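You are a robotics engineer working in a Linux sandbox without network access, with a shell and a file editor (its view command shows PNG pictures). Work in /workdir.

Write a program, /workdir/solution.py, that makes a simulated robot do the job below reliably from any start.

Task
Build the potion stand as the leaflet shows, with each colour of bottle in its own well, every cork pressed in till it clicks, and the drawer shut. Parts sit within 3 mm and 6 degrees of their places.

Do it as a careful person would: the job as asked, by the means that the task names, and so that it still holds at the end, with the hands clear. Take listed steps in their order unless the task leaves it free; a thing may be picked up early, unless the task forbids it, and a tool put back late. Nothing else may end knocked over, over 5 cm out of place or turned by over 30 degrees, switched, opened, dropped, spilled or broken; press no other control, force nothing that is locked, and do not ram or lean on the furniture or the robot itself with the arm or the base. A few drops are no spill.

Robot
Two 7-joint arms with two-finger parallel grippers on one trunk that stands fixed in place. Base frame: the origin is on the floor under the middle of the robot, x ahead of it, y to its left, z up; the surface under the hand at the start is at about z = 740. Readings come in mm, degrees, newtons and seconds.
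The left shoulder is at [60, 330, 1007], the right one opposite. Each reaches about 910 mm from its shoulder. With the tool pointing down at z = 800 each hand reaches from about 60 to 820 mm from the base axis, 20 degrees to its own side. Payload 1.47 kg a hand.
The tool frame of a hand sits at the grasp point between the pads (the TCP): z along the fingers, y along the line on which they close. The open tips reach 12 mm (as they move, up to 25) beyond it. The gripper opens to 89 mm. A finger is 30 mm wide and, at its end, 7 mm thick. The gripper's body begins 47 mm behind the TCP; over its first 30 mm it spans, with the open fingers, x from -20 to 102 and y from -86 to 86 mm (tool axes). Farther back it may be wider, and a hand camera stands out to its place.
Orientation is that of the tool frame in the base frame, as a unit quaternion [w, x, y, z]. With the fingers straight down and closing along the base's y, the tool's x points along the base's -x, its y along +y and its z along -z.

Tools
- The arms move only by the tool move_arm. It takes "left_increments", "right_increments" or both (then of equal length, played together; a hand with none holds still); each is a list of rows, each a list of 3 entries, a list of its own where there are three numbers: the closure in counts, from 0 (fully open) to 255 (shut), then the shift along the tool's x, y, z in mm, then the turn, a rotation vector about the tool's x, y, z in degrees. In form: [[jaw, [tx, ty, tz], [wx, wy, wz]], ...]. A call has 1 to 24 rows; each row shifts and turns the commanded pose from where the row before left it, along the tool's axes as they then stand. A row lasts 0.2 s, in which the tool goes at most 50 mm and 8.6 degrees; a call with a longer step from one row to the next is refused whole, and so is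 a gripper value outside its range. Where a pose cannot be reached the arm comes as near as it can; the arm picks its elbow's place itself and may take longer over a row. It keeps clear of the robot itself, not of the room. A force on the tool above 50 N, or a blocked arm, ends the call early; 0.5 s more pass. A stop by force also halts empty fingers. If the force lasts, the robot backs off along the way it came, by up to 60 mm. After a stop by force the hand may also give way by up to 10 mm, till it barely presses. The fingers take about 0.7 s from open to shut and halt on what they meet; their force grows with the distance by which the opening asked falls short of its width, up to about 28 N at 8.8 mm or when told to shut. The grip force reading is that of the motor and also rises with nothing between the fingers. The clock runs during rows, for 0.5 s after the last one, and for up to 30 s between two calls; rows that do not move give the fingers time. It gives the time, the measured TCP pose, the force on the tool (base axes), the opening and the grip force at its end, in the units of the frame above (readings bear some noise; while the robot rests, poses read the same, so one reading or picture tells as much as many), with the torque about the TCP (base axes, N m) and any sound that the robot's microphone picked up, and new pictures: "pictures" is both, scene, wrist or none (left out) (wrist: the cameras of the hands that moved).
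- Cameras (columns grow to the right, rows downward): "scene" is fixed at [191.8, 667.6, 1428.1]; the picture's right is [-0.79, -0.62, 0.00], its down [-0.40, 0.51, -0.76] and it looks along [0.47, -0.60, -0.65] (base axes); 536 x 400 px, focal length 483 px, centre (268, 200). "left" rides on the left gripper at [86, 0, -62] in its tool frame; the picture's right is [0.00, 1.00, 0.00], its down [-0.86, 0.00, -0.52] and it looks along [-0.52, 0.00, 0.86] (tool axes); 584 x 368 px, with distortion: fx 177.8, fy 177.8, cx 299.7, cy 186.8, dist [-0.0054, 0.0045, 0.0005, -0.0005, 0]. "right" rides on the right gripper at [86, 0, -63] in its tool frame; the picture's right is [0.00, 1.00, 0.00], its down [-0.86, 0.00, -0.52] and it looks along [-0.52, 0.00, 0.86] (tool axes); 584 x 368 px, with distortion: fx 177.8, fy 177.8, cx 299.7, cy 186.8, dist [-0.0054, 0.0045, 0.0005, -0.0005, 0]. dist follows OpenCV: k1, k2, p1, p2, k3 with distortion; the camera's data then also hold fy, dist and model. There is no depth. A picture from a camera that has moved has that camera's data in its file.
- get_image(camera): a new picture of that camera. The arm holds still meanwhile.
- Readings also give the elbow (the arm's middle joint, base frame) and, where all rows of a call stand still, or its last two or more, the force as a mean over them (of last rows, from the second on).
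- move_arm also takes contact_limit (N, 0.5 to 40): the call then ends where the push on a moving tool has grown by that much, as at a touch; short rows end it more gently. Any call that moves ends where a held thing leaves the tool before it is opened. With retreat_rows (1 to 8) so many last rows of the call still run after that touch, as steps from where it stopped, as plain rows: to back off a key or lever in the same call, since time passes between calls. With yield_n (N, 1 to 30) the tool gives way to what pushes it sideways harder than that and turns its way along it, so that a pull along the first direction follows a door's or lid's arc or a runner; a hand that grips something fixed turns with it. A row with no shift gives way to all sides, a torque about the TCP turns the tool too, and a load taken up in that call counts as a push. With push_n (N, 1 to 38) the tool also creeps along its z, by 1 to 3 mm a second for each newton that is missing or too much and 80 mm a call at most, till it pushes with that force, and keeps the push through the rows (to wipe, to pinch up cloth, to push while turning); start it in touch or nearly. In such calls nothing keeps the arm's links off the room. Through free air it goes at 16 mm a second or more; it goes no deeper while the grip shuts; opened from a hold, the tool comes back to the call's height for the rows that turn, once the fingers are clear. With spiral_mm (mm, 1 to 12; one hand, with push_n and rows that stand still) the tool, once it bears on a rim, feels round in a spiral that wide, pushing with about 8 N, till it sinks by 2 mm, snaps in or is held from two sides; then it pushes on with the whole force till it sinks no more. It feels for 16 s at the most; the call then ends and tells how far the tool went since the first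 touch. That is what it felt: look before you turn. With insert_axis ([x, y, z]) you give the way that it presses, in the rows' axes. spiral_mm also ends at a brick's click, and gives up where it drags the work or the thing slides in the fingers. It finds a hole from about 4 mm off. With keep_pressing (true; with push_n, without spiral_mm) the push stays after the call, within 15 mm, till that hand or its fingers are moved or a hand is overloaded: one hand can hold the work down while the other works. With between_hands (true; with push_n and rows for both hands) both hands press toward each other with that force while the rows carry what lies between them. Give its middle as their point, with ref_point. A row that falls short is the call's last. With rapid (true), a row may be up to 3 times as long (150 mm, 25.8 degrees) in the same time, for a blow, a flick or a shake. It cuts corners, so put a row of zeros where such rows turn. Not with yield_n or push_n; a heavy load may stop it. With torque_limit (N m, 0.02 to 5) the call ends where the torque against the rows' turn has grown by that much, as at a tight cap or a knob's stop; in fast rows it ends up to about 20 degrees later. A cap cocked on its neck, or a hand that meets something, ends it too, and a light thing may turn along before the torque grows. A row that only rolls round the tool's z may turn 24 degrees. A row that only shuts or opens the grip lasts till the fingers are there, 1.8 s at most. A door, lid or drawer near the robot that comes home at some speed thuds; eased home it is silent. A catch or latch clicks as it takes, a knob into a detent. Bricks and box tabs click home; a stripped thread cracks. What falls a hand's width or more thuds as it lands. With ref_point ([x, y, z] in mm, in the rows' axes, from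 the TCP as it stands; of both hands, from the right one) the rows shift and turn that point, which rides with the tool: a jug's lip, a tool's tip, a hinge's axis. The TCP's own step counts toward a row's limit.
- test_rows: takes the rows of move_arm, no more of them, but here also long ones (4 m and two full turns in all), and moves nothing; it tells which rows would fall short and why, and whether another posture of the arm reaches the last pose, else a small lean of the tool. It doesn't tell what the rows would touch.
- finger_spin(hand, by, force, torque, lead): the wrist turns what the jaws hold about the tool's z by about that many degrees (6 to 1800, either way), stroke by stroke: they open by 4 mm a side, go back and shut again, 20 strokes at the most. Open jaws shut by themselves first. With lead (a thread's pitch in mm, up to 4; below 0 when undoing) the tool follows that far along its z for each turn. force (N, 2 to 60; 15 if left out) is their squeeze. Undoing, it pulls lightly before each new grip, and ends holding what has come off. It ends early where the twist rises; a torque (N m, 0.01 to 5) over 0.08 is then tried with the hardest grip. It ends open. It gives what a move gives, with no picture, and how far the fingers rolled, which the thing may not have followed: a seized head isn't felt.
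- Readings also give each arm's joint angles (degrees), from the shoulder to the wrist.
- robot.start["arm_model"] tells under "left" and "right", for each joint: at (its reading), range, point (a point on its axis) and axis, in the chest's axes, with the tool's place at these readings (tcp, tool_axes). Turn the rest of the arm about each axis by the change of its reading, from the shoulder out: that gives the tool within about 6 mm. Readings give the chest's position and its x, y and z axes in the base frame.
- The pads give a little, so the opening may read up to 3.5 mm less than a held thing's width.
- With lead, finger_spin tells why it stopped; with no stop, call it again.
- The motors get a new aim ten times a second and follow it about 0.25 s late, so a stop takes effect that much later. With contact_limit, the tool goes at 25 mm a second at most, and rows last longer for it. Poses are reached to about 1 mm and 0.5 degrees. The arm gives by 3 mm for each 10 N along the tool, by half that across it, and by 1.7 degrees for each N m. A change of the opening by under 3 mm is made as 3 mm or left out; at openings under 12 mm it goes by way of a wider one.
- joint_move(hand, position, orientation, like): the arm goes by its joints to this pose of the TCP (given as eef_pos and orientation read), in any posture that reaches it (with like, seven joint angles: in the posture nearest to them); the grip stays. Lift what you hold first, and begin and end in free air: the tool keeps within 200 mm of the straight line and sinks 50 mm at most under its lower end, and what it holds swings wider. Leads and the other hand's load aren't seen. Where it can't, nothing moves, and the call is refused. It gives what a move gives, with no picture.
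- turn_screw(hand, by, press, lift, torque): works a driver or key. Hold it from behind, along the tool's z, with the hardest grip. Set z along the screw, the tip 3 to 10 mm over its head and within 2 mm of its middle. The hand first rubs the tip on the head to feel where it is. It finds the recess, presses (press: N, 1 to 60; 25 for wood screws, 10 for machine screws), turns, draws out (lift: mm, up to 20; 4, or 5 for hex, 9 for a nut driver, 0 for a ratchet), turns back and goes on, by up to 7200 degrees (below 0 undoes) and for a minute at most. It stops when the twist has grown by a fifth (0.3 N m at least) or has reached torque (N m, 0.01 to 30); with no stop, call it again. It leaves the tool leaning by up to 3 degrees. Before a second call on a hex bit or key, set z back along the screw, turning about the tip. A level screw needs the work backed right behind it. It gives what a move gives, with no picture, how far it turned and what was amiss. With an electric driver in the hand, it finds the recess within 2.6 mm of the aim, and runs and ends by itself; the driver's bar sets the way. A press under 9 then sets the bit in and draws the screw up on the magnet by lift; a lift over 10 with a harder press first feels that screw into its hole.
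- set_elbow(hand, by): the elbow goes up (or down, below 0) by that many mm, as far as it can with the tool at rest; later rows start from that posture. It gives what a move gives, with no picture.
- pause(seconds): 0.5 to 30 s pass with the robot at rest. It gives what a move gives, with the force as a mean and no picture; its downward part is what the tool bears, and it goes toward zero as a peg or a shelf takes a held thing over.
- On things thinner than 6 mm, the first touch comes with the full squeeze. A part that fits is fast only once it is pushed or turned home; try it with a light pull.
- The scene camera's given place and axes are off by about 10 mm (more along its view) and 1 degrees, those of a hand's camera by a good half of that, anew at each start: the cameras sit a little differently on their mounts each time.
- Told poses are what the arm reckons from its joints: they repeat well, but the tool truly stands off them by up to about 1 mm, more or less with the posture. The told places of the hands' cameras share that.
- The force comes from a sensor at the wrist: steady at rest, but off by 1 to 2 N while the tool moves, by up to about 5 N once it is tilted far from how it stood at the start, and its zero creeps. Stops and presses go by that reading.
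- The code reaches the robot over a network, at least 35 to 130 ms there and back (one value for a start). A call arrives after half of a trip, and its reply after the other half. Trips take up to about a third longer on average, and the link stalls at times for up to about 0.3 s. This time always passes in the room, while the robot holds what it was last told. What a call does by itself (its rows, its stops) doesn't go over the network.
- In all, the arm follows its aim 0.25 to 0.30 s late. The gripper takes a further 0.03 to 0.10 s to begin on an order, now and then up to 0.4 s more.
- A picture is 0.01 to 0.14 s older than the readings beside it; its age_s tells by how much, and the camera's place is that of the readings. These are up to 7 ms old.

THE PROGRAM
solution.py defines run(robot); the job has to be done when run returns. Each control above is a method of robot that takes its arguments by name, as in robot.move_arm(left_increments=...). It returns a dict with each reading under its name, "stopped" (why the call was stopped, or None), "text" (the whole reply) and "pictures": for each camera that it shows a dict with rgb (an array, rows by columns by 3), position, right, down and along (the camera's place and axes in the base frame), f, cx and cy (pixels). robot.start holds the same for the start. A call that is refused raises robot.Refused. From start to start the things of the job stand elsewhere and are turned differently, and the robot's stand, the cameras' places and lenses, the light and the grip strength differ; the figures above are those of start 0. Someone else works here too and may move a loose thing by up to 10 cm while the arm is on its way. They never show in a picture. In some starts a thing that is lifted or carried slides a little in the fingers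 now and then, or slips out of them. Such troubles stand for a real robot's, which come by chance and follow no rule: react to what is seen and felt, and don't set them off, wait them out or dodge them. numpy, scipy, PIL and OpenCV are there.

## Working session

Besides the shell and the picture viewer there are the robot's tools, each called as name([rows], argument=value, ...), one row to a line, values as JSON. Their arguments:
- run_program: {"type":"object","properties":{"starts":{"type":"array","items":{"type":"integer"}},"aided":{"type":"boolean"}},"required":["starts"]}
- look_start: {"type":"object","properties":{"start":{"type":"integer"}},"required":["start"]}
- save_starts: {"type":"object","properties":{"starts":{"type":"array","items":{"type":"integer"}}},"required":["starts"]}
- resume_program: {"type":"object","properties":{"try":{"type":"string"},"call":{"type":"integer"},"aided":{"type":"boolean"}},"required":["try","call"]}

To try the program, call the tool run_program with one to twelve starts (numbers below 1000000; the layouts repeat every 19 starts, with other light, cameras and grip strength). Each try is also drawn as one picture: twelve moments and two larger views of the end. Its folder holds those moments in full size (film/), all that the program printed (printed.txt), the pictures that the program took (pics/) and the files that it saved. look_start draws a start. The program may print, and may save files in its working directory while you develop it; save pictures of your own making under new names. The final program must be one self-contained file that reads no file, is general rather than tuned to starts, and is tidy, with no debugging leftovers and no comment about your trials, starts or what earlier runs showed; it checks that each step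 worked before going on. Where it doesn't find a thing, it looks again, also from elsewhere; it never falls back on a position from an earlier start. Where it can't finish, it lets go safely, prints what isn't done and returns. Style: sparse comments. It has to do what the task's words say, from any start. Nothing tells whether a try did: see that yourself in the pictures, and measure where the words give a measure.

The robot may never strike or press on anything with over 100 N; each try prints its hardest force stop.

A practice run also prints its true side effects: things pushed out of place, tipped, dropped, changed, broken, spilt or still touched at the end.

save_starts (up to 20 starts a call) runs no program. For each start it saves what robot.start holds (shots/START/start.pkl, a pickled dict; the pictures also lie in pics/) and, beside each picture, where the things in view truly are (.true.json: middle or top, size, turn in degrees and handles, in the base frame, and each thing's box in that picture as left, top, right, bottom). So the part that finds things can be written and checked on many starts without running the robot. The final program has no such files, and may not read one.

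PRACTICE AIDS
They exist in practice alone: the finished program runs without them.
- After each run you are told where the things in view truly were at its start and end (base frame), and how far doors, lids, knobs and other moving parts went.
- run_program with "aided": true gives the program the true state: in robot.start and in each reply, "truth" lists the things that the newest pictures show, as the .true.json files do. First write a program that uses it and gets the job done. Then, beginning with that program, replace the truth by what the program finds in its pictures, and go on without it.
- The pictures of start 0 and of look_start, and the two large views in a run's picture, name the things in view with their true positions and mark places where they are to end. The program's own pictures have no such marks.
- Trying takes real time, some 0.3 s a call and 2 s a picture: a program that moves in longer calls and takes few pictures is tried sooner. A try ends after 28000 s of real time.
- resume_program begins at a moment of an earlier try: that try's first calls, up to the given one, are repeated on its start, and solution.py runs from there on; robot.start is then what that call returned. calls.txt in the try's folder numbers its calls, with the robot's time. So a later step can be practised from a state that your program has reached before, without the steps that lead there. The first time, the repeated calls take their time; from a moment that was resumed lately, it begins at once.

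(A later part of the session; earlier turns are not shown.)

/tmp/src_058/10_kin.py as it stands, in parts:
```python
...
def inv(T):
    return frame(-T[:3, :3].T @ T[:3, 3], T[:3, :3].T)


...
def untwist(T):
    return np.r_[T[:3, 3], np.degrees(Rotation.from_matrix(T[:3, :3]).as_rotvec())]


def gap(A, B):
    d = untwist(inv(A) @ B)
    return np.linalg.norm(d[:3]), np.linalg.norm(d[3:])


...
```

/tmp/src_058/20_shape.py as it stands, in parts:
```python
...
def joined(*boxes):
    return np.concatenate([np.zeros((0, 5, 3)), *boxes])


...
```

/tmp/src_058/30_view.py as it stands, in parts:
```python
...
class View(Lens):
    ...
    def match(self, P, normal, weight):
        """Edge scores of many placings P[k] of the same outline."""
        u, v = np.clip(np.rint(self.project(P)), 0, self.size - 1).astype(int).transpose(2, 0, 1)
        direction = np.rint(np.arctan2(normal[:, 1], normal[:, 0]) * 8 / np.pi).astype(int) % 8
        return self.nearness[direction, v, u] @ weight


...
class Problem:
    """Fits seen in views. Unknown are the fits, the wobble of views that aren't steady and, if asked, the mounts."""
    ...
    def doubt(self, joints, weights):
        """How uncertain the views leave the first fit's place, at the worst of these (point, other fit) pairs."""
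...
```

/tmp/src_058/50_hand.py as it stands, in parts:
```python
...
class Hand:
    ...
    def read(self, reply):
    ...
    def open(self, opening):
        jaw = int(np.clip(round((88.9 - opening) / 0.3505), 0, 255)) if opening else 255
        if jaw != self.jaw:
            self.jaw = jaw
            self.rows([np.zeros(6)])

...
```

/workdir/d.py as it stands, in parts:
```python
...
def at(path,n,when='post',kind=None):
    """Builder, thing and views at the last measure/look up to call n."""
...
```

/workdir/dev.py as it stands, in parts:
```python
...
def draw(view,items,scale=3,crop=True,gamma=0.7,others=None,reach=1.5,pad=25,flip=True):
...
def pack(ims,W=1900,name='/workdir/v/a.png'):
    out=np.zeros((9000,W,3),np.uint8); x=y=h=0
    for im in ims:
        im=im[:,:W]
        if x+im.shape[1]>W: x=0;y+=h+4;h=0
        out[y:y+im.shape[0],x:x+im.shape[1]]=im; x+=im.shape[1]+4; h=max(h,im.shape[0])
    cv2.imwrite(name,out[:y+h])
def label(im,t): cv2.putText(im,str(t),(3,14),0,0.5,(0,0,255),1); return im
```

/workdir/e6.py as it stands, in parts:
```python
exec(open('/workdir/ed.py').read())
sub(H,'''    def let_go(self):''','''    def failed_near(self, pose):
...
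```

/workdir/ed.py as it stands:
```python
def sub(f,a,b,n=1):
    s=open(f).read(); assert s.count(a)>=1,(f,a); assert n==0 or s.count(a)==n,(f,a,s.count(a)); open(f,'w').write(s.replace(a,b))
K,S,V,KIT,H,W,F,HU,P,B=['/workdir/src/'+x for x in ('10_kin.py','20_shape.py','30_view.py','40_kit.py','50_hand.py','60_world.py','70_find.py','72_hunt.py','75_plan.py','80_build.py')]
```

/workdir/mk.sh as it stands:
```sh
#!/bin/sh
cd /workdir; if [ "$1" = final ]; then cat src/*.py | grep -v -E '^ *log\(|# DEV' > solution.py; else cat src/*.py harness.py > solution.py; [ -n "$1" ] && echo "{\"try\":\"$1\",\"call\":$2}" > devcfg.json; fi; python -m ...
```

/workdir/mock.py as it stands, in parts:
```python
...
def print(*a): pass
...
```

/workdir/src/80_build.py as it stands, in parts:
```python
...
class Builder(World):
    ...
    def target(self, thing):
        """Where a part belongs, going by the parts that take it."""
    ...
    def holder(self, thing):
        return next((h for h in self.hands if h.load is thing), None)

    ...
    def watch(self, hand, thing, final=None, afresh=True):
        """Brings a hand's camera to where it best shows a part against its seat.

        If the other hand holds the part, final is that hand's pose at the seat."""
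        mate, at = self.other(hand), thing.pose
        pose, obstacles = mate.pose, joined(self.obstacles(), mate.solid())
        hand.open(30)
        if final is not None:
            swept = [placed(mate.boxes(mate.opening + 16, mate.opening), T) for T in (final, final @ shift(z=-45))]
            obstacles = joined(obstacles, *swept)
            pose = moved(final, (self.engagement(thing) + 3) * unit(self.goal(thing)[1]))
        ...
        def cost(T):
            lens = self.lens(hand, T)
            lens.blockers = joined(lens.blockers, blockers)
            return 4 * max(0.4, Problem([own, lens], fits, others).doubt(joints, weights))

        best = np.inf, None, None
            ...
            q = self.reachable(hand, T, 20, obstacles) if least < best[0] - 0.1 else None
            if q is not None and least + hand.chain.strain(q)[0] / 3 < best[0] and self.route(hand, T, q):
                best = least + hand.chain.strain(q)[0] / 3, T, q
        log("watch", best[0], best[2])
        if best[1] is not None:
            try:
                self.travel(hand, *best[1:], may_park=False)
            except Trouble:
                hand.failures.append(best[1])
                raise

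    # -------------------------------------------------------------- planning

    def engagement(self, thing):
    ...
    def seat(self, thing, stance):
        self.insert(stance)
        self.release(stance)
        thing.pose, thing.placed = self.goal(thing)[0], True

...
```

View /workdir/runs/059_start142/film.png

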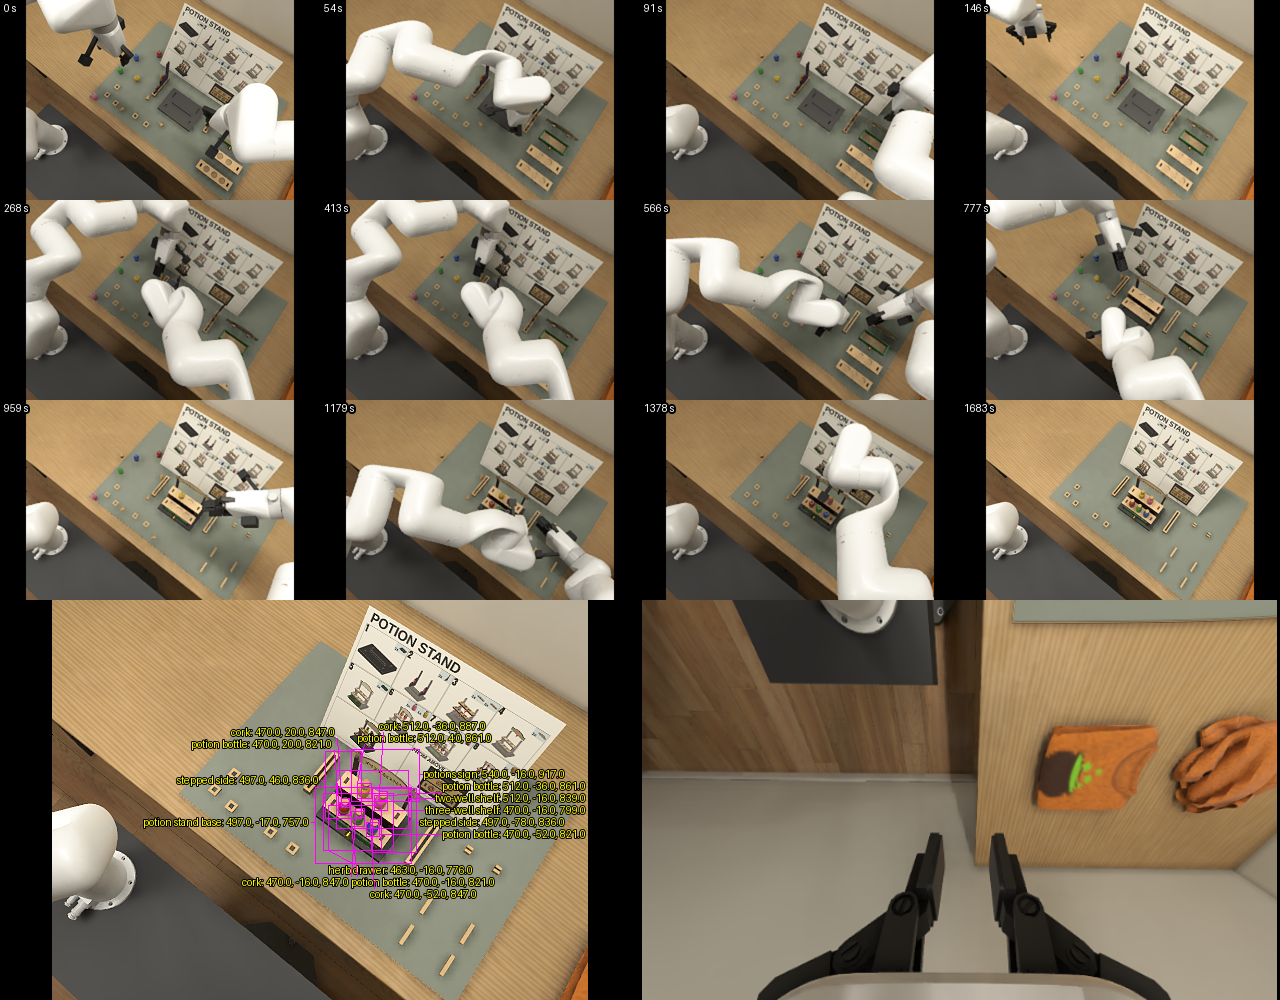

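```bash
cd /workdir; cat src/50_hand.py | sed -n 1,170p; cat dev.py | head -70; ls t1[0-2]*.py | head -0; grep -l "overlay\|draw(" t1*.py | head -5
```

```text
# ---------------------------------------------------------------- the hands

class Trouble(Exception):
    """A step didn't work; it may be tried again."""


class Hand:
    def __init__(self, robot, side):
        self.robot, self.side, self.chain = robot, side, Chain(robot.start, side)
        self.mount = Unknown([7, 7, 7, 0.7, 0.7, 0.7])
        self.jaw, self.load, self.grip, self.width, self.seats = 0, None, None, 0.0, True
        self.white, self.failures, self.clicks = None, [], 0
        self.read(robot.start)
        self.aimed, self.picture = self.pose, robot.start["pictures"][side]
        self.camera = inv(self.pose) @ camera_pose(self.picture)
        x, y, z = self.chain.points[0]
        self.body = joined(box(span(x, 72), span(y, 72), (0, z + 70)), drum(150, (0, z + 150), shift(x, -y)),
                           box((-300, 30), span(0, 80), (0, z + 800)))

    def read(self, reply):
        w, x, y, z = reply[self.side + "_orientation"]
        self.pose = frame(reply[self.side + "_eef_pos"], Rotation.from_quat([x, y, z, w]).as_matrix())
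        self.q = np.array(reply[self.side + "_joint angles"], float)
        self.force = np.array(reply[self.side + "_wrist_force"], float)
        self.opening = reply[self.side + "_opening"]
        self.stopped = reply["stopped"]
        self.clicks += any(line.startswith("heard") and ("snap" in line or "click" in line)
                           for line in reply["text"].splitlines())
        self.text = reply["text"]  # DEV
        if self.load:
            self.load.pose = self.pose @ self.grip
            if self.opening < max(self.width - 4.5, 0.3 * self.width):
                self.slipped()

    def slipped(self):
        """The fingers have given: when they come to rest, they tell if they still hold the part."""
        thing = self.let_go()
        self.call("pause", seconds=1)
        self.aimed, thing.lost = self.pose, self.opening < 0.9
        if thing.lost:
            raise Trouble(f"the {thing.name} slipped out of the {self.side} hand")
        self.take(thing, False)
        raise Trouble(f"the {thing.name} turned in the {self.side} hand")

    def call(self, tool, **arguments):
        try:
            self.read(getattr(self.robot, tool)(**arguments))
        except self.robot.Refused as refusal:
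            raise Trouble(f"{tool} was refused: {refusal}") from None

    def take(self, thing, seats):
        self.load, self.grip, self.width, self.seats = thing, inv(self.pose) @ thing.pose, self.opening, seats

    def failed_near(self, pose):
        return sum(max(gap(pose, T)) < 25 for T in self.failures)

    def let_go(self):
        thing, self.load = self.load, None
        return thing

    def lower(self):
        """Lets the held part go where it first touches something below."""
        self.line(moved(self.aimed, -400 * UP), 4, contact_limit=3)
        self.let_go()
        self.open(self.opening + 10)
        self.line(self.aimed @ shift(z=-45), 10)

    def snapshot(self):
        self.picture = self.robot.get_image(camera=self.side)["pictures"][self.side]
        return self.picture

    def rows(self, steps, **options):
        rows = [[self.jaw, s[:3].tolist(), s[3:].tolist()] for s in steps]
        self.call("move_arm", **{self.side + "_increments": rows}, **options)

    def line(self, goal, pace=30.0, **options):
        """Straight to a pose; False if something stopped the hand."""
        start = self.aimed
        distance, angle = gap(start, goal)
        n = int(max(distance / pace, angle / 7)) + 1
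        poses = [blend(start, goal, i / n) for i in range(n + 1)]
        steps = [untwist(inv(a) @ b) for a, b in zip(poses, poses[1:])]
        for i in range(0, n, 24):
            self.aimed = poses[min(n, i + 24)]
            self.rows(steps[i:i + 24], **options)
            if self.stopped:
                way = goal[:3, 3] - start[:3, 3]
                self.aimed = blend(start, goal, (self.pose[:3, 3] - start[:3, 3]) @ way / (way @ way + 1e-9))
                break
        self.aimed = blend(self.aimed, self.pose, 1 if max(gap(self.aimed, self.pose)) > 4 else 0.2)
        return not self.stopped

    def go(self, goal, pace=30.0, **options):
        if not self.line(goal, pace, **options) or max(gap(self.pose, goal)) > 5:
            raise Trouble(f"the {self.side} hand didn't get to its place ({self.stopped or 'out of reach'})")

    def swing(self, goal, q, halvings=2):
        """By the joints; where the arm finds no way, by halves, and the shortest of them straight."""
        x, y, z, w = Rotation.from_matrix(goal[:3, :3]).as_quat().tolist()
        try:
            self.read(self.robot.joint_move(hand=self.side, position=goal[:3, 3].tolist(), orientation=[w, x, y, z],
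                                            like=q.tolist()))
        except self.robot.Refused:
            log("REFUSED", self.side, halvings, self.q, q)
            if halvings and np.abs(q - self.q).max() > 12:
                middle = (self.q + q) / 2
                self.swing(self.chain.forward(middle)[0][0], middle, halvings - 1)
                self.swing(goal, q, halvings - 1)
            else:
                self.go(goal)
            return
        self.aimed = self.pose if self.stopped else goal
        if self.stopped:
            raise Trouble(f"the {self.side} arm was stopped on its way ({self.stopped})")

    def press(self, way, most):
        """Pushes ever harder along a way, giving to the sides, till a step after a click; then draws back."""
        R, sunk, idle, clicks = self.aimed[:3, :3], np.zeros(3), self.force, self.clicks
        push, aside = 0.0, np.zeros(3)
        for _ in range(20):
            clicked = self.clicks > clicks
            step = way * np.clip((most - push) / 2, 0.6, 3.5) + np.clip(0.2 * aside, -1, 1)
            self.rows([np.r_[step @ R, 0, 0, 0]])
            push, sunk = (idle - self.force) @ way, sunk + step
            aside = self.force - idle + push * way
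            log("press", self.pose[:3, 3] - self.aimed[:3, 3], self.force, self.clicks - clicks)
            if clicked or self.stopped or push > most - 0.5:
                break
        if not self.stopped:
            self.rows([np.r_[-sunk @ R / 8, 0, 0, 0]] * 8)
        self.aimed = self.pose

    def pinches(self, boxes):
        """Whether both pads bear on these solids, give or take a little to either side."""
        pad = patch(span(0, 14), (tip_reach(self.width) - 40, tip_reach(self.width) - 1), 2)[:, (0, 2, 1)]
        return any(all(point_gaps(carry(self.pose, pad + (0, y, 0)), boxes).min() < 0
                       for y in span(aside, max(0.0, self.width / 2 - 1.8))) for aside in (0, -1.5, 1.5))

    def open(self, opening):
        jaw = int(np.clip(round((88.9 - opening) / 0.3505), 0, 255)) if opening else 255
        if jaw != self.jaw:
            self.jaw = jaw
            self.rows([np.zeros(6)])

    def boxes(self, opening=None, narrowest=None):
        return joined(finger_boxes(self.opening if opening is None else opening, narrowest), grown(WRIST, 3))

    def loaded(self, *poses):
        """The hand with its load; at the given poses also with the load slid down in the fingers."""
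        holds = [self.grip] + [inv(T) @ shift(z=-25) @ T @ self.grip for T in poses] if self.load else []
        return joined(self.boxes(), *[placed(self.load.shape.boxes, hold) for hold in holds])

    def links(self, q):
        """Centres and radii of balls that cover the arm, for rows of joint angles."""
        _, P, axes = self.chain.forward(q)
        balls = [(P[:, 0] + (P[:, 2] - P[:, 0]) * t, 75) for t in (0.4, 0.7, 1)]
        balls += [(P[:, 3] + (P[:, 4] - P[:, 3]) * t, 85 - 25 * t) for t in np.linspace(0, 1, 6)]
        balls += [(P[:, 4] + axes[:, 5] * k, 55) for k in (-45, 45)]
        return np.stack([c for c, _ in balls], 1), np.array([r for _, r in balls])

    def solid(self, q=None):
        """The whole arm as boxes in the base frame."""
        centres, radii = self.links(self.q if q is None else q)
        balls = [box(*[span(v, 0.8 * r) for v in c]) for c, r in zip(centres[0], radii)]
        return joined(placed(self.boxes(), self.pose if q is None else self.chain.forward(q)[0][0]), *balls)

    def own_blockers(self, pose):
        return placed(joined(grown(finger_boxes(self.opening), 1.2), PALM), pose)
import glob,pickle,json,time,sys
for _f in sorted(glob.glob('/workdir/src/*.py')): exec(compile(open(_f).read(),_f,'exec'))
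np.set_printoptions(precision=2,suppress=True,linewidth=170)
def draw(view,items,scale=3,crop=True,gamma=0.7,others=None,reach=1.5,pad=25,flip=True):
    im=(255*(np.clip(view.image,0,255)/255)**gamma).astype(np.uint8)[:,:,::-1]
    im=cv2.resize(im,None,fx=scale,fy=scale,interpolation=cv2.INTER_CUBIC); U=[]
    for k,(sh,T) in enumerate(items):
        o=joined(*[placed(grown(s.boxes,.6),t) for j,(s,t) in enumerate(items) if j!=k],*([] if others is None else [others]))
        P,uv,n,b,l=view.outline(sh,T,o)
        if not len(P): continue
        off,st=view.edges(uv,n,b,reach); U.append(uv)
        for p,a,s in zip(uv,off,st):
            cv2.circle(im,tuple(np.rint(((p+.5)*scale-.5)*16).astype(int)),16 if scale>2 else 10,(0,255,0) if s>.2 and abs(a)<.5 else (0,255,255) if s>.2 else (0,0,255),-1,cv2.LINE_AA,4)
    if crop and U:
        U=np.concatenate(U); a=(np.maximum(U.min(0)-pad,0)*scale).astype(int); b=((U.max(0)+pad)*scale).astype(int); im=im[a[1]:b[1],a[0]:b[0]]
    return np.ascontiguousarray(im[::-1,::-1] if flip and view.size[0]==584 else im)
def pack(ims,W=1900,name='/workdir/v/a.png'):
    out=np.zeros((9000,W,3),np.uint8); x=y=h=0
    for im in ims:
        im=im[:,:W]
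        if x+im.shape[1]>W: x=0;y+=h+4;h=0
        out[y:y+im.shape[0],x:x+im.shape[1]]=im; x+=im.shape[1]+4; h=max(h,im.shape[0])
    cv2.imwrite(name,out[:y+h])
def label(im,t): cv2.putText(im,str(t),(3,14),0,0.5,(0,0,255),1); return im
t101.py
t104.py
t105.py
t110.py
t114.py
```

```bash
cd /workdir; cat > t134.py <<'E'
exec(open('d.py').read())
ims=[]
for n in (139,170,379):
    b,t,V=at('059_start142',n,kind='measure')
    for v in V: ims.append(label(draw(v,[(b.base.shape,b.base.pose),(t.shape,t.pose)],2.4,others=joined(),pad=12),n))
    h=b.holder(t); print(n,untwist(inv(b.board.pose)@b.base.pose),untwist(inv(b.target(t))@t.pose),untwist(h.grip),[v.wobble.x for v in V])
pack(ims,1800)
E
OMP_NUM_THREADS=1 python t134.py
```

```text
 139 [ 1.    1.28 13.97  0.08  0.06  0.04] [ 1.47 -0.51 11.64  0.57 -0.68 -1.16] [  28.38   -0.31   69.98    0.73 -155.81    0.04] [array([-0.02, -0.12,  0.28,  0.11,  0.02,  0.11]), array([-0.12, -0.21,  0.09, -0.08,  0.08,  0.08])]
 170 [ 1.4   0.56 14.58  0.08  0.07  0.1 ] [-0.48  1.05 11.31  0.19  0.25 -0.12] [  29.73   -0.49   69.25    0.23 -154.88   -0.46] [array([-0.11,  0.26,  0.24, -0.2 , -0.03, -0.05]), array([-0.52,  0.3 ,  0.18, -0.06, -0.01, -0.03])]
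 379 [ 0.8   0.66 13.7   0.04  0.06 -0.03] [ 0.34  0.29 11.95  0.13  0.32 -0.25] [  30.43   -1.3    70.33    0.23 -153.3    -0.36] [array([ 0.49,  0.87, -0.59,  0.09,  0.14,  0.04]), array([-0.63, -0.82,  0.13, -0.07, -0.04, -0.02])]
```

View /workdir/v/a.png

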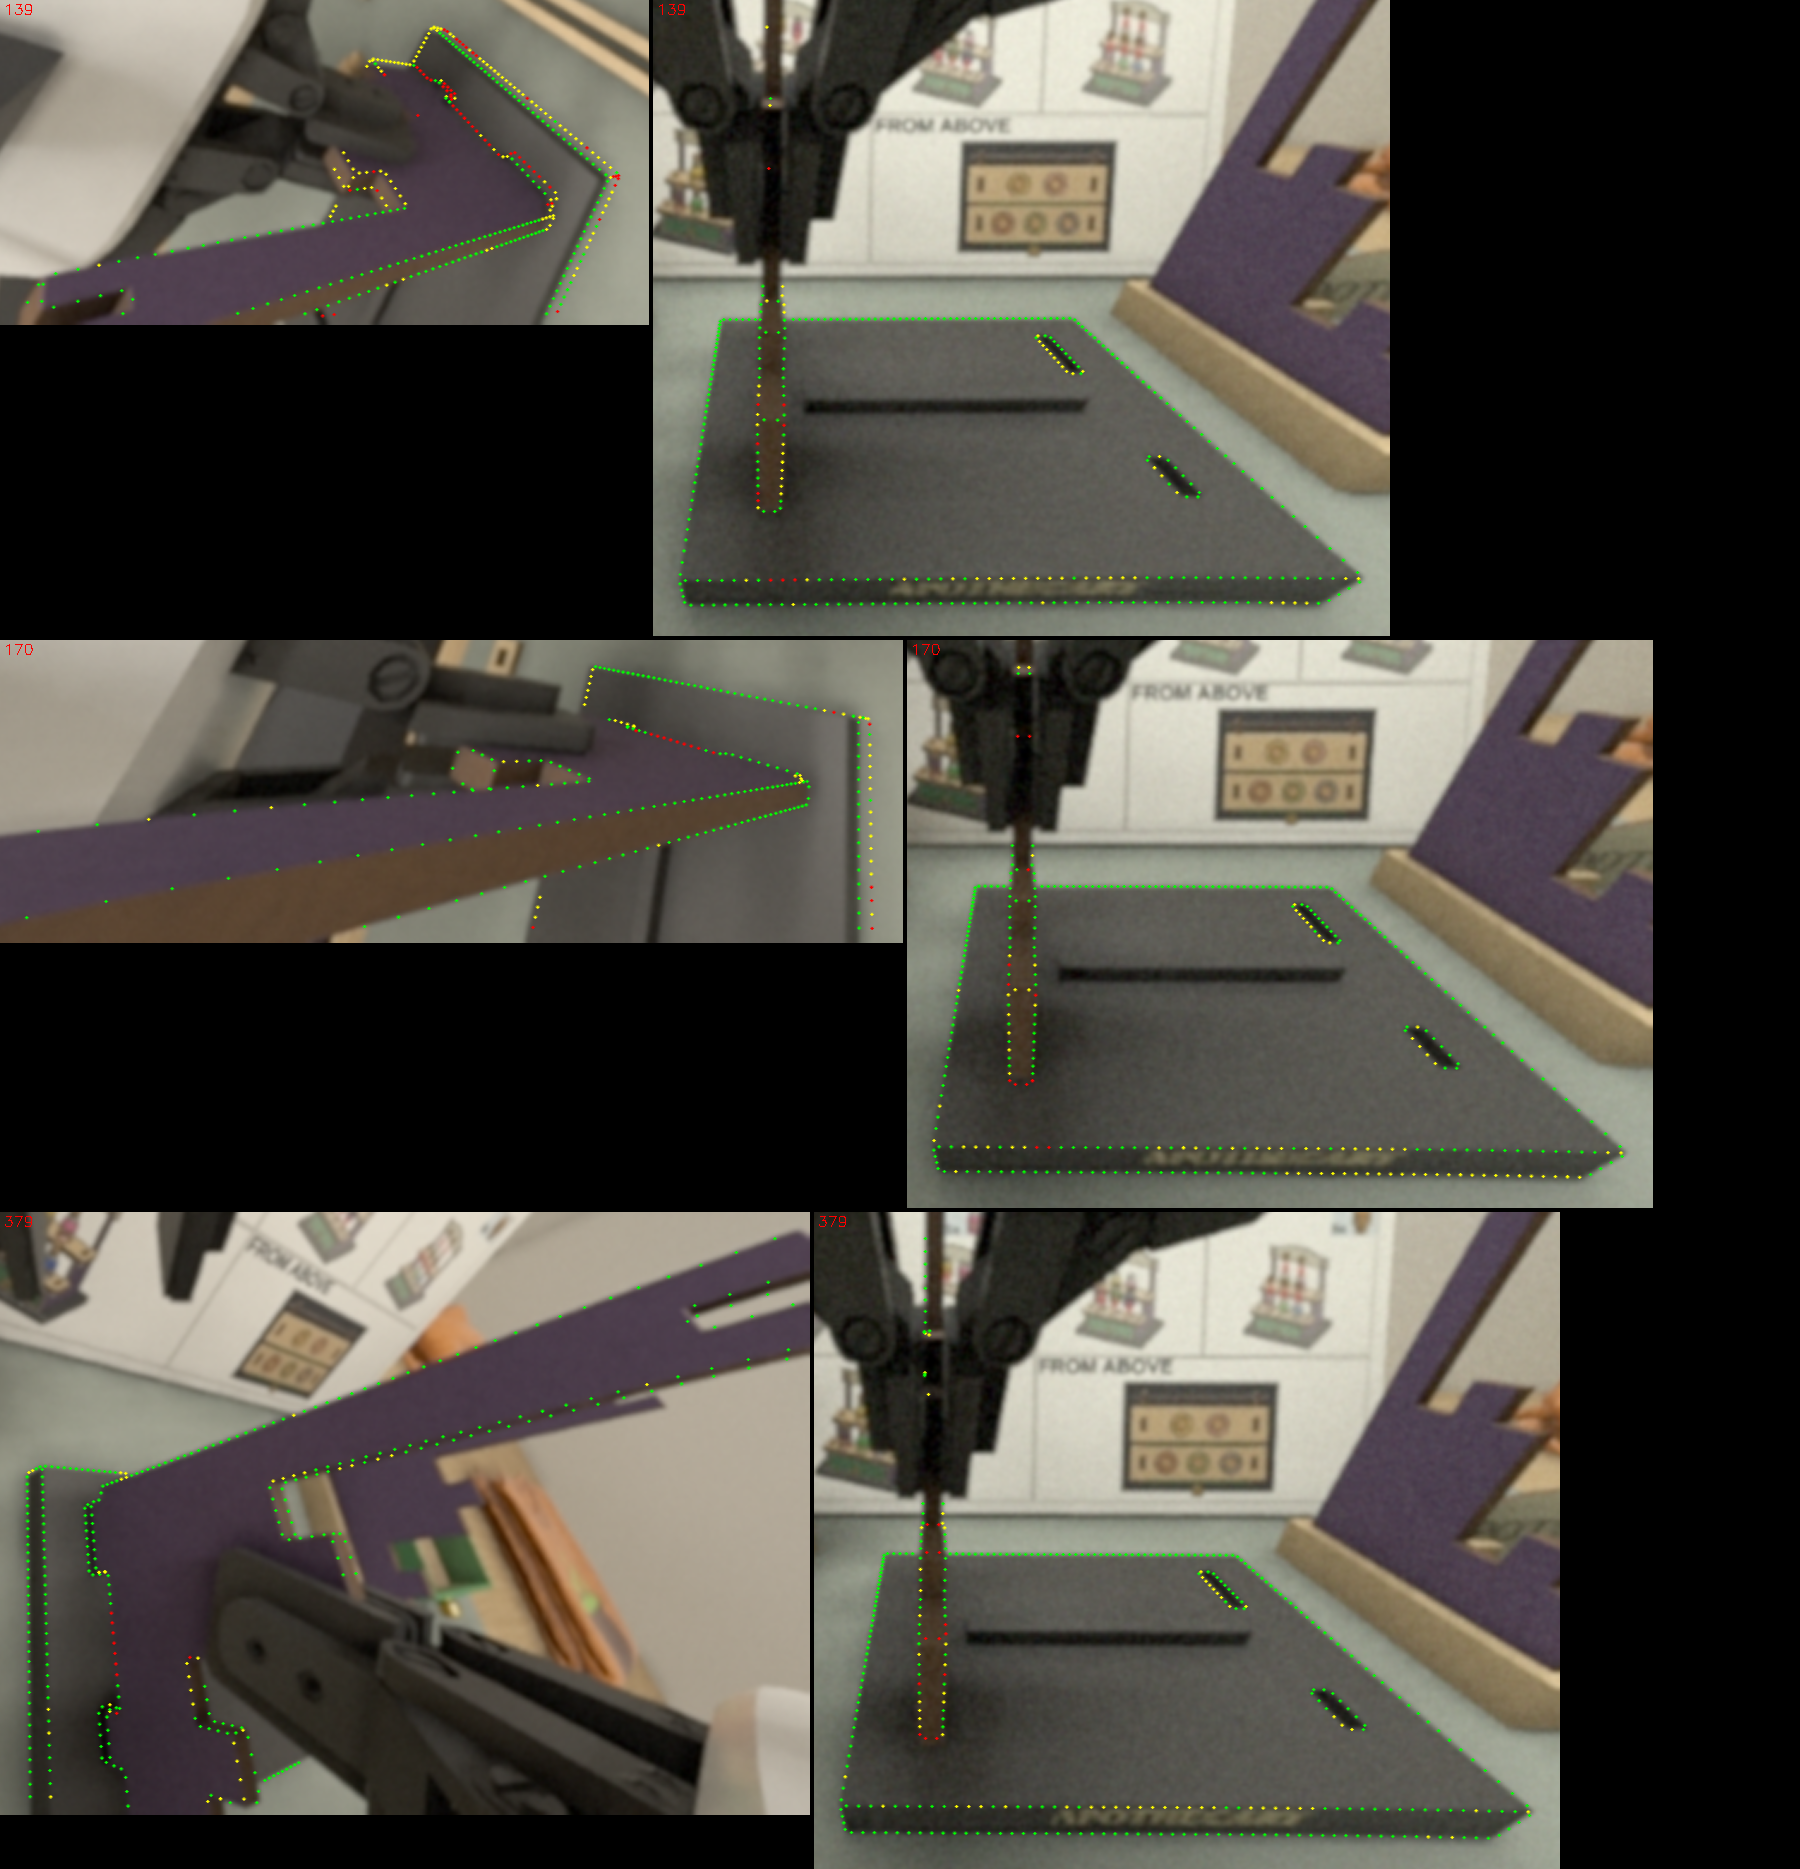

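```bash
cd /workdir; grep -n "class Thing" -A22 src/60_world.py; cat > t135.py <<'E'
import re,glob,collections,sys
C=collections.defaultdict(collections.Counter)
for f in sorted(glob.glob('runs/0[5-9]*/trace.txt')):
    if f[5:8]<sys.argv[1] or f[5:8] in('055','056'): continue
    name=None;n=0
    for l in open(f):
        m=re.match(r'\[\d+ \d+s\] pick (.*?) [lr] tilt',l)
        if m: name=m.group(1).split(' of ')[0].split()[-1]; n=0
        if ' peck ' in l: n+=1
        if '] short' in l and name: C[name][(n-1)//6]+=1
for k,c in C.items(): print(k,sorted(c.items()))
E
python t135.py 050
```

```text
14:class Thing:
15-    """A part; its seat is its pose in the finished stand, where it mates with its hosts over some depth."""
16-
17-    def __init__(self, name, shape, tint=None, seat=np.eye(4), hosts=(), depth=0.0):
18-        self.name, self.shape, self.tint = name, shape, tint
19-        self.seat, self.hosts, self.depth = seat, hosts, depth
20-        self.pose, self.lost, self.placed, self.done = None, True, False, False
21-        self.tries = self.moves = 0
22-
23-    def boxes(self):
24-        return placed(self.shape.boxes, self.pose)
25-
26-    def seated(self):
27-        return self.hosts[0].pose @ inv(self.hosts[0].seat) @ self.seat
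28-
29-    def lost_at_seat(self):
30-        ready = self.hosts and self.hosts[0].done
31-        return self.lost and ready and self.pose is not None and gap(self.pose, self.seated())[0] < 90
32-
33-
34-class World:
35-    def __init__(self, robot):
36-        self.robot = robot
side [(0, 86), (1, 7), (2, 2), (14, 1)]
shelf [(0, 96)]
drawer [(0, 21)]
sign [(0, 16)]
bottle [(0, 64), (1, 1)]
cork [(0, 65)]
```

```bash
cd /workdir; python - <<'E'
exec(open('/workdir/ed.py').read())
sub(W,"        self.tries = self.moves = 0\n","        self.tries, self.moves, self.vantages = 0, 0, []\n")
sub(B,'''"""Brings a hand's camera to where it best shows a part against its seat.
''','''"""Brings a hand's camera to where it best shows a part against its seat, rather to a new place.
''')
sub(B,'''            return 4 * max(0.4, Problem([own, lens], fits, others).doubt(joints, weights))
''','''            stale = sum(gap(T @ hand.camera, used)[0] < 70 for used in thing.vantages)
            return 4 * max(0.4, Problem([own, lens], fits, others).doubt(joints, weights)) + 0.6 * stale
''')
sub(B,'''                hand.failures.append(best[1])
                raise

''','''                hand.failures.append(best[1])
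                raise
        thing.vantages.append(hand.pose @ hand.camera)

''')
E
./mk.sh; OMP_NUM_THREADS=1 timeout 500 python mock.py 9 10 0.1 w | cut -c1-200
```

```text
9 L9 89s calls 584 short 0 ev 3 {'set down': 4} ok  
```

run_program(starts=[150,151,152,153,154,155,156,157])

```text
start 150: the program ran to its end; ended at 1197 s after 851 calls; force stops 0; side effects: none; picture: runs/060_start150/film.png
truly, at the start (base frame, mm): potion stand base middle [588.0, 52.0, 757.0], turned -90.0 degrees; stepped side middle [619.0, 187.0, 830.0], turned 0.0 degrees; stepped side middle [617.0, -83.0, 830.0], turned 0.0 degrees; three-well shelf middle [441.0, -207.0, 760.0], turned -90.0 degrees; two-well shelf middle [516.0, -207.0, 760.0], turned -90.0 degrees; potions sign middle [666.0, -203.0, 766.0], turned -90.0 degrees; herb drawer middle [591.0, -203.0, 762.0], turned -90.0 degrees; potion bottle middle [533.0, 206.0, 769.0], turned 103.0 degrees; potion bottle middle [555.0, 384.0, 769.0], turned 32.0 degrees; potion bottle middle [708.0, 300.0, 769.0], turned 32.0 degrees; potion bottle middle [360.0, 396.0, 751.0], turned 99.0 degrees; potion bottle middle [350.0, 263.0, 751.0], turned 90.0 degrees; cork middle [498.0, 163.0, 753.0], turned 100.0 degrees; cork middle [668.0, 280.0, 753.0], turned 78.0 degrees; cork middle [654.0, 340.0, 753.0], turned -135.0 degrees; cork middle [404.0, 168.0, 753.0], turned -148.0 degrees
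truly, at the end (base frame, mm): potion stand base middle [590.0, 52.0, 757.0], turned -90.0 degrees; stepped side middle [591.0, 113.0, 836.0], turned 0.0 degrees; stepped side middle [590.0, -11.0, 836.0], turned 0.0 degrees; three-well shelf middle [563.0, 51.0, 799.0], turned -90.0 degrees; two-well shelf middle [605.0, 52.0, 839.0], turned -90.0 degrees; potions sign middle [633.0, 51.0, 917.0], turned -90.0 degrees; herb drawer middle [556.0, 51.0, 776.0], turned -90.0 degrees; potion bottle middle [563.0, 87.0, 821.0], turned 154.0 degrees; potion bottle middle [563.0, 51.0, 821.0], turned -52.0 degrees; potion bottle middle [563.0, 15.0, 821.0], turned 109.0 degrees; potion bottle middle [605.0, 72.0, 861.0], turned -160.0 degrees; potion bottle middle [605.0, 31.0, 861.0], turned -157.0 degrees; cork middle [563.0, 15.0, 847.0], turned -166.0 degrees; cork middle [563.0, 51.0, 847.0], turned -150.0 degrees; cork middle [563.0, 87.0, 847.0], turned 88.0 degrees; cork middle [605.0, 72.0, 887.0], turned -146.0 degrees
[851 1197s] The potion stand is built.
[851 1197s] real time 1439.24 cpu 176.21

start 151: the program ran to its end; ended at 1229 s after 854 calls; force stops 0; side effects: none; picture: runs/060_start151/film.png
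truly, at the start (base frame, mm): potion stand base middle [509.0, -87.0, 757.0], turned -88.0 degrees; stepped side middle [534.0, 49.0, 830.0], turned 2.0 degrees; stepped side middle [545.0, -220.0, 830.0], turned 2.0 degrees; three-well shelf middle [375.0, -352.0, 760.0], turned -88.0 degrees; two-well shelf middle [450.0, -349.0, 760.0], turned -88.0 degrees; potions sign middle [599.0, -338.0, 766.0], turned -88.0 degrees; herb drawer middle [529.0, -402.0, 762.0], turned -87.0 degrees; potion bottle middle [519.0, 233.0, 769.0], turned 72.0 degrees; potion bottle middle [337.0, 115.0, 769.0], turned 161.0 degrees; potion bottle middle [323.0, 244.0, 769.0], turned -64.0 degrees; potion bottle middle [410.0, 67.0, 769.0], turned -168.0 degrees; potion bottle middle [458.0, 188.0, 769.0], turned -126.0 degrees; cork middle [382.0, 162.0, 753.0], turned 84.0 degrees; cork middle [547.0, 110.0, 753.0], turned 110.0 degrees; cork middle [315.0, 174.0, 753.0], turned 1.0 degrees; cork middle [509.0, 195.0, 753.0], turned 46.0 degrees
truly, at the end (base frame, mm): potion stand base middle [511.0, -86.0, 757.0], turned -88.0 degrees; stepped side middle [509.0, -24.0, 836.0], turned 2.0 degrees; stepped side middle [514.0, -148.0, 836.0], turned 2.0 degrees; three-well shelf middle [484.0, -87.0, 799.0], turned -88.0 degrees; two-well shelf middle [526.0, -85.0, 839.0], turned -88.0 degrees; potions sign middle [554.0, -84.0, 917.0], turned -88.0 degrees; herb drawer middle [477.0, -87.0, 776.0], turned -88.0 degrees; potion bottle middle [483.0, -51.0, 821.0], turned 152.0 degrees; potion bottle middle [485.0, -87.0, 821.0], turned 27.0 degrees; potion bottle middle [486.0, -123.0, 821.0], turned -159.0 degrees; potion bottle middle [526.0, -65.0, 861.0], turned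 97.0 degrees; potion bottle middle [527.0, -105.0, 861.0], turned 173.0 degrees; cork middle [527.0, -105.0, 887.0], turned 163.0 degrees; cork middle [486.0, -123.0, 847.0], turned 147.0 degrees; cork middle [483.0, -51.0, 847.0], turned 158.0 degrees; cork middle [526.0, -65.0, 887.0], turned 151.0 degrees
[854 1229s] The potion stand is built.
[854 1229s] real time 1371.82 cpu 166.06

start 152: the program ran to its end; ended at 1164 s after 839 calls; force stops 0; side effects: none; picture: runs/060_start152/film.png
truly, at the start (base frame, mm): potion stand base middle [675.0, 23.0, 757.0], turned -87.0 degrees; stepped side middle [698.0, 159.0, 830.0], turned 3.0 degrees; stepped side middle [711.0, -110.0, 830.0], turned 3.0 degrees; three-well shelf middle [542.0, -244.0, 760.0], turned -87.0 degrees; two-well shelf middle [617.0, -240.0, 760.0], turned -87.0 degrees; potions sign middle [767.0, -228.0, 766.0], turned -87.0 degrees; herb drawer middle [520.0, -57.0, 762.0], turned 59.0 degrees; potion bottle middle [580.0, 221.0, 769.0], turned 6.0 degrees; potion bottle middle [767.0, 275.0, 769.0], turned -134.0 degrees; potion bottle middle [639.0, 240.0, 769.0], turned -83.0 degrees; potion bottle middle [428.0, 313.0, 751.0], turned 98.0 degrees; potion bottle middle [500.0, 190.0, 769.0], turned 74.0 degrees; cork middle [738.0, 208.0, 753.0], turned 105.0 degrees; cork middle [611.0, 397.0, 747.0], turned 108.0 degrees; cork middle [700.0, 394.0, 748.0], turned 38.0 degrees; cork middle [467.0, 356.0, 753.0], turned -101.0 degrees
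truly, at the end (base frame, mm): potion stand base middle [677.0, 23.0, 757.0], turned -87.0 degrees; stepped side middle [674.0, 85.0, 836.0], turned 3.0 degrees; stepped side middle [681.0, -39.0, 836.0], turned 3.0 degrees; three-well shelf middle [650.0, 21.0, 799.0], turned -87.0 degrees; two-well shelf middle [692.0, 23.0, 839.0], turned -87.0 degrees; potions sign middle [720.0, 25.0, 917.0], turned -87.0 degrees; herb drawer middle [643.0, 21.0, 776.0], turned -87.0 degrees; potion bottle middle [649.0, 57.0, 821.0], turned 49.0 degrees; potion bottle middle [651.0, 21.0, 821.0], turned -119.0 degrees; potion bottle middle [652.0, -15.0, 821.0], turned -84.0 degrees; potion bottle middle [691.0, 43.0, 861.0], turned -148.0 degrees; potion bottle middle [692.0, 3.0, 861.0], turned 174.0 degrees; cork middle [652.0, -15.0, 847.0], turned 171.0 degrees; cork middle [649.0, 57.0, 847.0], turned -13.0 degrees; cork middle [651.0, 21.0, 847.0], turned -164.0 degrees; cork middle [691.0, 43.0, 887.0], turned 154.0 degrees
[839 1164s] The potion stand is built.
[839 1164s] real time 1396.25 cpu 166.01

start 153: the program ran to its end; ended at 1286 s after 879 calls; force stops 0; side effects: none; picture: runs/060_start153/film.png
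truly, at the start (base frame, mm): potion stand base middle [578.0, -104.0, 757.0], turned -88.0 degrees; stepped side middle [603.0, 32.0, 830.0], turned 2.0 degrees; stepped side middle [612.0, -238.0, 830.0], turned 2.0 degrees; three-well shelf middle [442.0, -369.0, 760.0], turned -88.0 degrees; two-well shelf middle [517.0, -366.0, 760.0], turned -88.0 degrees; potions sign middle [667.0, -356.0, 766.0], turned -88.0 degrees; herb drawer middle [592.0, -358.0, 762.0], turned -88.0 degrees; potion bottle middle [643.0, 208.0, 769.0], turned 179.0 degrees; potion bottle middle [538.0, 78.0, 769.0], turned -100.0 degrees; potion bottle middle [375.0, 215.0, 769.0], turned 54.0 degrees; potion bottle middle [550.0, 239.0, 769.0], turned 75.0 degrees; potion bottle middle [389.0, 54.0, 769.0], turned -112.0 degrees; cork middle [448.0, 163.0, 753.0], turned 129.0 degrees; cork middle [479.0, 3.0, 753.0], turned -4.0 degrees; cork middle [354.0, 263.0, 747.0], turned -66.0 degrees; cork middle [501.0, 136.0, 753.0], turned 77.0 degrees
truly, at the end (base frame, mm): potion stand base middle [580.0, -103.0, 757.0], turned -88.0 degrees; stepped side middle [578.0, -41.0, 836.0], turned 2.0 degrees; stepped side middle [583.0, -165.0, 836.0], turned 2.0 degrees; three-well shelf middle [553.0, -104.0, 799.0], turned -88.0 degrees; two-well shelf middle [595.0, -102.0, 839.0], turned -88.0 degrees; potions sign middle [623.0, -101.0, 917.0], turned -88.0 degrees; herb drawer middle [546.0, -104.0, 776.0], turned -88.0 degrees; potion bottle middle [552.0, -67.0, 821.0], turned 105.0 degrees; potion bottle middle [553.0, -104.0, 821.0], turned -176.0 degrees; potion bottle middle [555.0, -139.0, 821.0], turned -3.0 degrees; potion bottle middle [594.0, -82.0, 861.0],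 turned -22.0 degrees; potion bottle middle [596.0, -122.0, 861.0], turned -97.0 degrees; cork middle [553.0, -104.0, 847.0], turned 169.0 degrees; cork middle [596.0, -122.0, 887.0], turned 174.0 degrees; cork middle [552.0, -67.0, 847.0], turned -179.0 degrees; cork middle [594.0, -82.0, 887.0], turned -179.0 degrees
[587 850s] the cork of the pink bottle lies otherwise than was thought
[782 1139s] the cork of the blue bottle has shifted too far in the fingers
[879 1286s] The potion stand is built.
[879 1286s] real time 1431.18 cpu 183.32

start 154: the program ran to its end; ended at 1221 s after 845 calls; force stops 0; side effects: none; picture: runs/060_start154/film.png
truly, at the start (base frame, mm): potion stand base middle [480.0, -121.0, 757.0], turned -89.0 degrees; stepped side middle [506.0, 15.0, 830.0], turned 1.0 degrees; stepped side middle [513.0, -255.0, 830.0], turned 1.0 degrees; three-well shelf middle [341.0, -384.0, 760.0], turned -89.0 degrees; two-well shelf middle [416.0, -382.0, 760.0], turned -89.0 degrees; potions sign middle [566.0, -374.0, 766.0], turned -89.0 degrees; herb drawer middle [491.0, -375.0, 762.0], turned -89.0 degrees; potion bottle middle [397.0, 12.0, 769.0], turned 151.0 degrees; potion bottle middle [283.0, 161.0, 769.0], turned -64.0 degrees; potion bottle middle [247.0, 22.0, 751.0], turned -91.0 degrees; potion bottle middle [312.0, 267.0, 763.0], turned 169.0 degrees; potion bottle middle [284.0, 220.0, 769.0], turned -146.0 degrees; cork middle [413.0, 223.0, 753.0], turned -11.0 degrees; cork middle [501.0, 169.0, 753.0], turned 61.0 degrees; cork middle [366.0, 117.0, 753.0], turned -151.0 degrees; cork middle [589.0, 141.0, 753.0], turned 46.0 degrees
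truly, at the end (base frame, mm): potion stand base middle [483.0, -121.0, 757.0], turned -89.0 degrees; stepped side middle [482.0, -59.0, 836.0], turned 1.0 degrees; stepped side middle [484.0, -182.0, 836.0], turned 1.0 degrees; three-well shelf middle [455.0, -121.0, 799.0], turned -89.0 degrees; two-well shelf middle [497.0, -120.0, 839.0], turned -89.0 degrees; potions sign middle [525.0, -120.0, 917.0], turned -89.0 degrees; herb drawer middle [449.0, -121.0, 776.0], turned -89.0 degrees; potion bottle middle [455.0, -84.0, 821.0], turned 151.0 degrees; potion bottle middle [456.0, -120.0, 821.0], turned -104.0 degrees; potion bottle middle [456.0, -156.0, 821.0], turned 125.0 degrees; potion bottle middle [497.0, -100.0, 861.0], turned 134.0 degrees; potion bottle middle [498.0, -140.0, 861.0], turned 159.0 degrees; cork middle [456.0, -156.0, 847.0], turned 177.0 degrees; cork middle [497.0, -100.0, 887.0], turned 167.0 degrees; cork middle [456.0, -120.0, 847.0], turned -169.0 degrees; cork middle [498.0, -140.0, 887.0], turned 149.0 degrees
[845 1221s] The potion stand is built.
[845 1221s] real time 1416.58 cpu 175.84

start 155: the program ran to its end; ended at 1275 s after 907 calls; force stops 0; side effects: none; picture: runs/060_start155/film.png
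truly, at the start (base frame, mm): potion stand base middle [508.0, 25.0, 757.0], turned -94.0 degrees; stepped side middle [548.0, 157.0, 830.0], turned -4.0 degrees; stepped side middle [527.0, -112.0, 830.0], turned -4.0 degrees; three-well shelf middle [343.0, -223.0, 760.0], turned -94.0 degrees; two-well shelf middle [417.0, -229.0, 760.0], turned -94.0 degrees; potions sign middle [567.0, -235.0, 766.0], turned -94.0 degrees; herb drawer middle [493.0, -230.0, 762.0], turned -94.0 degrees; potion bottle middle [469.0, 424.0, 751.0], turned -7.0 degrees; potion bottle middle [454.0, 281.0, 769.0], turned 134.0 degrees; potion bottle middle [597.0, 217.0, 769.0], turned -163.0 degrees; potion bottle middle [388.0, 377.0, 769.0], turned 135.0 degrees; potion bottle middle [477.0, 216.0, 769.0], turned -43.0 degrees; cork middle [424.0, 191.0, 753.0], turned -2.0 degrees; cork middle [338.0, 297.0, 753.0], turned 16.0 degrees; cork middle [378.0, 317.0, 753.0], turned 90.0 degrees; cork middle [595.0, 355.0, 753.0], turned -42.0 degrees
truly, at the end (base frame, mm): potion stand base middle [509.0, 25.0, 757.0], turned -95.0 degrees; stepped side middle [514.0, 87.0, 836.0], turned -5.0 degrees; stepped side middle [504.0, -37.0, 836.0], turned -5.0 degrees; three-well shelf middle [482.0, 27.0, 799.0], turned -95.0 degrees; two-well shelf middle [523.0, 24.0, 839.0], turned -95.0 degrees; potions sign middle [551.0, 21.0, 917.0], turned -95.0 degrees; herb drawer middle [475.0, 27.0, 776.0], turned -95.0 degrees; potion bottle middle [485.0, 62.0, 821.0], turned -155.0 degrees; potion bottle middle [482.0, 27.0, 821.0], turned -133.0 degrees; potion bottle middle [479.0, -9.0, 821.0], turned -46.0 degrees; potion bottle middle [525.0, 43.0, 861.0], turned -51.0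 degrees; potion bottle middle [522.0, 4.0, 861.0], turned 72.0 degrees; cork middle [485.0, 62.0, 847.0], turned 138.0 degrees; cork middle [482.0, 27.0, 847.0], turned 141.0 degrees; cork middle [479.0, -9.0, 847.0], turned -154.0 degrees; cork middle [522.0, 4.0, 887.0], turned -68.0 degrees
[441 615s] the green bottle isn't where it was
[907 1274s] The potion stand is built.
[907 1274s] real time 1450.68 cpu 184.66

start 156: the program ran to its end; ended at 1180 s after 862 calls; force stops 0; side effects: none; picture: runs/060_start156/film.png
truly, at the start (base frame, mm): potion stand base middle [632.0, 23.0, 757.0], turned -90.0 degrees; stepped side middle [662.0, 158.0, 830.0], turned 0.0 degrees; stepped side middle [663.0, -112.0, 830.0], turned 0.0 degrees; three-well shelf middle [488.0, -237.0, 760.0], turned -90.0 degrees; two-well shelf middle [563.0, -237.0, 760.0], turned -90.0 degrees; potions sign middle [713.0, -232.0, 766.0], turned -90.0 degrees; herb drawer middle [638.0, -232.0, 762.0], turned -90.0 degrees; potion bottle middle [438.0, 344.0, 769.0], turned -179.0 degrees; potion bottle middle [720.0, 216.0, 769.0], turned -12.0 degrees; potion bottle middle [570.0, 416.0, 751.0], turned 176.0 degrees; potion bottle middle [449.0, 186.0, 769.0], turned -175.0 degrees; potion bottle middle [557.0, 145.0, 769.0], turned 36.0 degrees; cork middle [505.0, 357.0, 753.0], turned -61.0 degrees; cork middle [438.0, 147.0, 753.0], turned -66.0 degrees; cork middle [700.0, 404.0, 747.0], turned 59.0 degrees; cork middle [492.0, 237.0, 753.0], turned -17.0 degrees
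truly, at the end (base frame, mm): potion stand base middle [635.0, 23.0, 757.0], turned -90.0 degrees; stepped side middle [635.0, 85.0, 836.0], turned 0.0 degrees; stepped side middle [635.0, -39.0, 836.0], turned 0.0 degrees; three-well shelf middle [608.0, 22.0, 799.0], turned -90.0 degrees; two-well shelf middle [650.0, 23.0, 839.0], turned -90.0 degrees; potions sign middle [678.0, 23.0, 917.0], turned -90.0 degrees; herb drawer middle [601.0, 23.0, 776.0], turned -90.0 degrees; potion bottle middle [608.0, 58.0, 821.0], turned -114.0 degrees; potion bottle middle [608.0, 22.0, 821.0], turned 29.0 degrees; potion bottle middle [608.0, -13.0, 821.0], turned 109.0 degrees; potion bottle middle [650.0, 43.0, 861.0], turned 85.0 degrees; potion bottle middle [650.0, 2.0, 861.0], turned 119.0 degrees; cork middle [608.0, 22.0, 847.0], turned -146.0 degrees; cork middle [650.0, 2.0, 887.0], turned -155.0 degrees; cork middle [608.0, -13.0, 847.0], turned 104.0 degrees; cork middle [650.0, 43.0, 887.0], turned 166.0 degrees
[862 1180s] The potion stand is built.
[862 1180s] real time 1419.22 cpu 190.11

start 157: the program ran to its end; ended at 1384 s after 923 calls; force stops 0; side effects: none; picture: runs/060_start157/film.png
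truly, at the start (base frame, mm): potion stand base middle [529.0, 72.0, 757.0], turned -91.0 degrees; stepped side middle [561.0, 207.0, 830.0], turned -1.0 degrees; stepped side middle [556.0, -63.0, 830.0], turned -1.0 degrees; three-well shelf middle [378.0, -185.0, 760.0], turned -91.0 degrees; two-well shelf middle [453.0, -186.0, 760.0], turned -91.0 degrees; potions sign middle [603.0, -184.0, 766.0], turned -91.0 degrees; herb drawer middle [520.0, -143.0, 762.0], turned -95.0 degrees; potion bottle middle [453.0, 195.0, 769.0], turned -25.0 degrees; potion bottle middle [414.0, 283.0, 769.0], turned -132.0 degrees; potion bottle middle [542.0, 335.0, 769.0], turned 174.0 degrees; potion bottle middle [567.0, 390.0, 769.0], turned -99.0 degrees; potion bottle middle [376.0, 428.0, 769.0], turned -162.0 degrees; cork middle [338.0, 257.0, 753.0], turned 35.0 degrees; cork middle [497.0, 249.0, 753.0], turned -14.0 degrees; cork middle [638.0, 391.0, 754.0], turned -85.0 degrees; cork middle [578.0, 442.0, 750.0], turned 69.0 degrees
truly, at the end (base frame, mm): potion stand base middle [531.0, 72.0, 757.0], turned -91.0 degrees; stepped side middle [533.0, 134.0, 836.0], turned -1.0 degrees; stepped side middle [530.0, 10.0, 836.0], turned -1.0 degrees; three-well shelf middle [504.0, 72.0, 799.0], turned -91.0 degrees; two-well shelf middle [545.0, 71.0, 839.0], turned -91.0 degrees; potions sign middle [574.0, 71.0, 917.0], turned -91.0 degrees; herb drawer middle [497.0, 72.0, 776.0], turned -91.0 degrees; potion bottle middle [505.0, 107.0, 821.0], turned 53.0 degrees; potion bottle middle [504.0, 72.0, 821.0], turned 72.0 degrees; potion bottle middle [503.0, 36.0, 821.0], turned -72.0 degrees; potion bottle middle [546.0, 91.0, 861.0], turned -44.0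 degrees; potion bottle middle [545.0, 51.0, 861.0], turned 1.0 degrees; cork middle [505.0, 107.0, 847.0], turned -168.0 degrees; cork middle [546.0, 91.0, 887.0], turned -147.0 degrees; cork middle [504.0, 72.0, 847.0], turned -126.0 degrees; cork middle [503.0, 36.0, 847.0], turned -127.0 degrees
[296 440s] the drawer isn't where it was
[482 716s] the red bottle isn't where it was
[923 1384s] The potion stand is built.
[923 1384s] real time 1593.61 cpu 214.43
```

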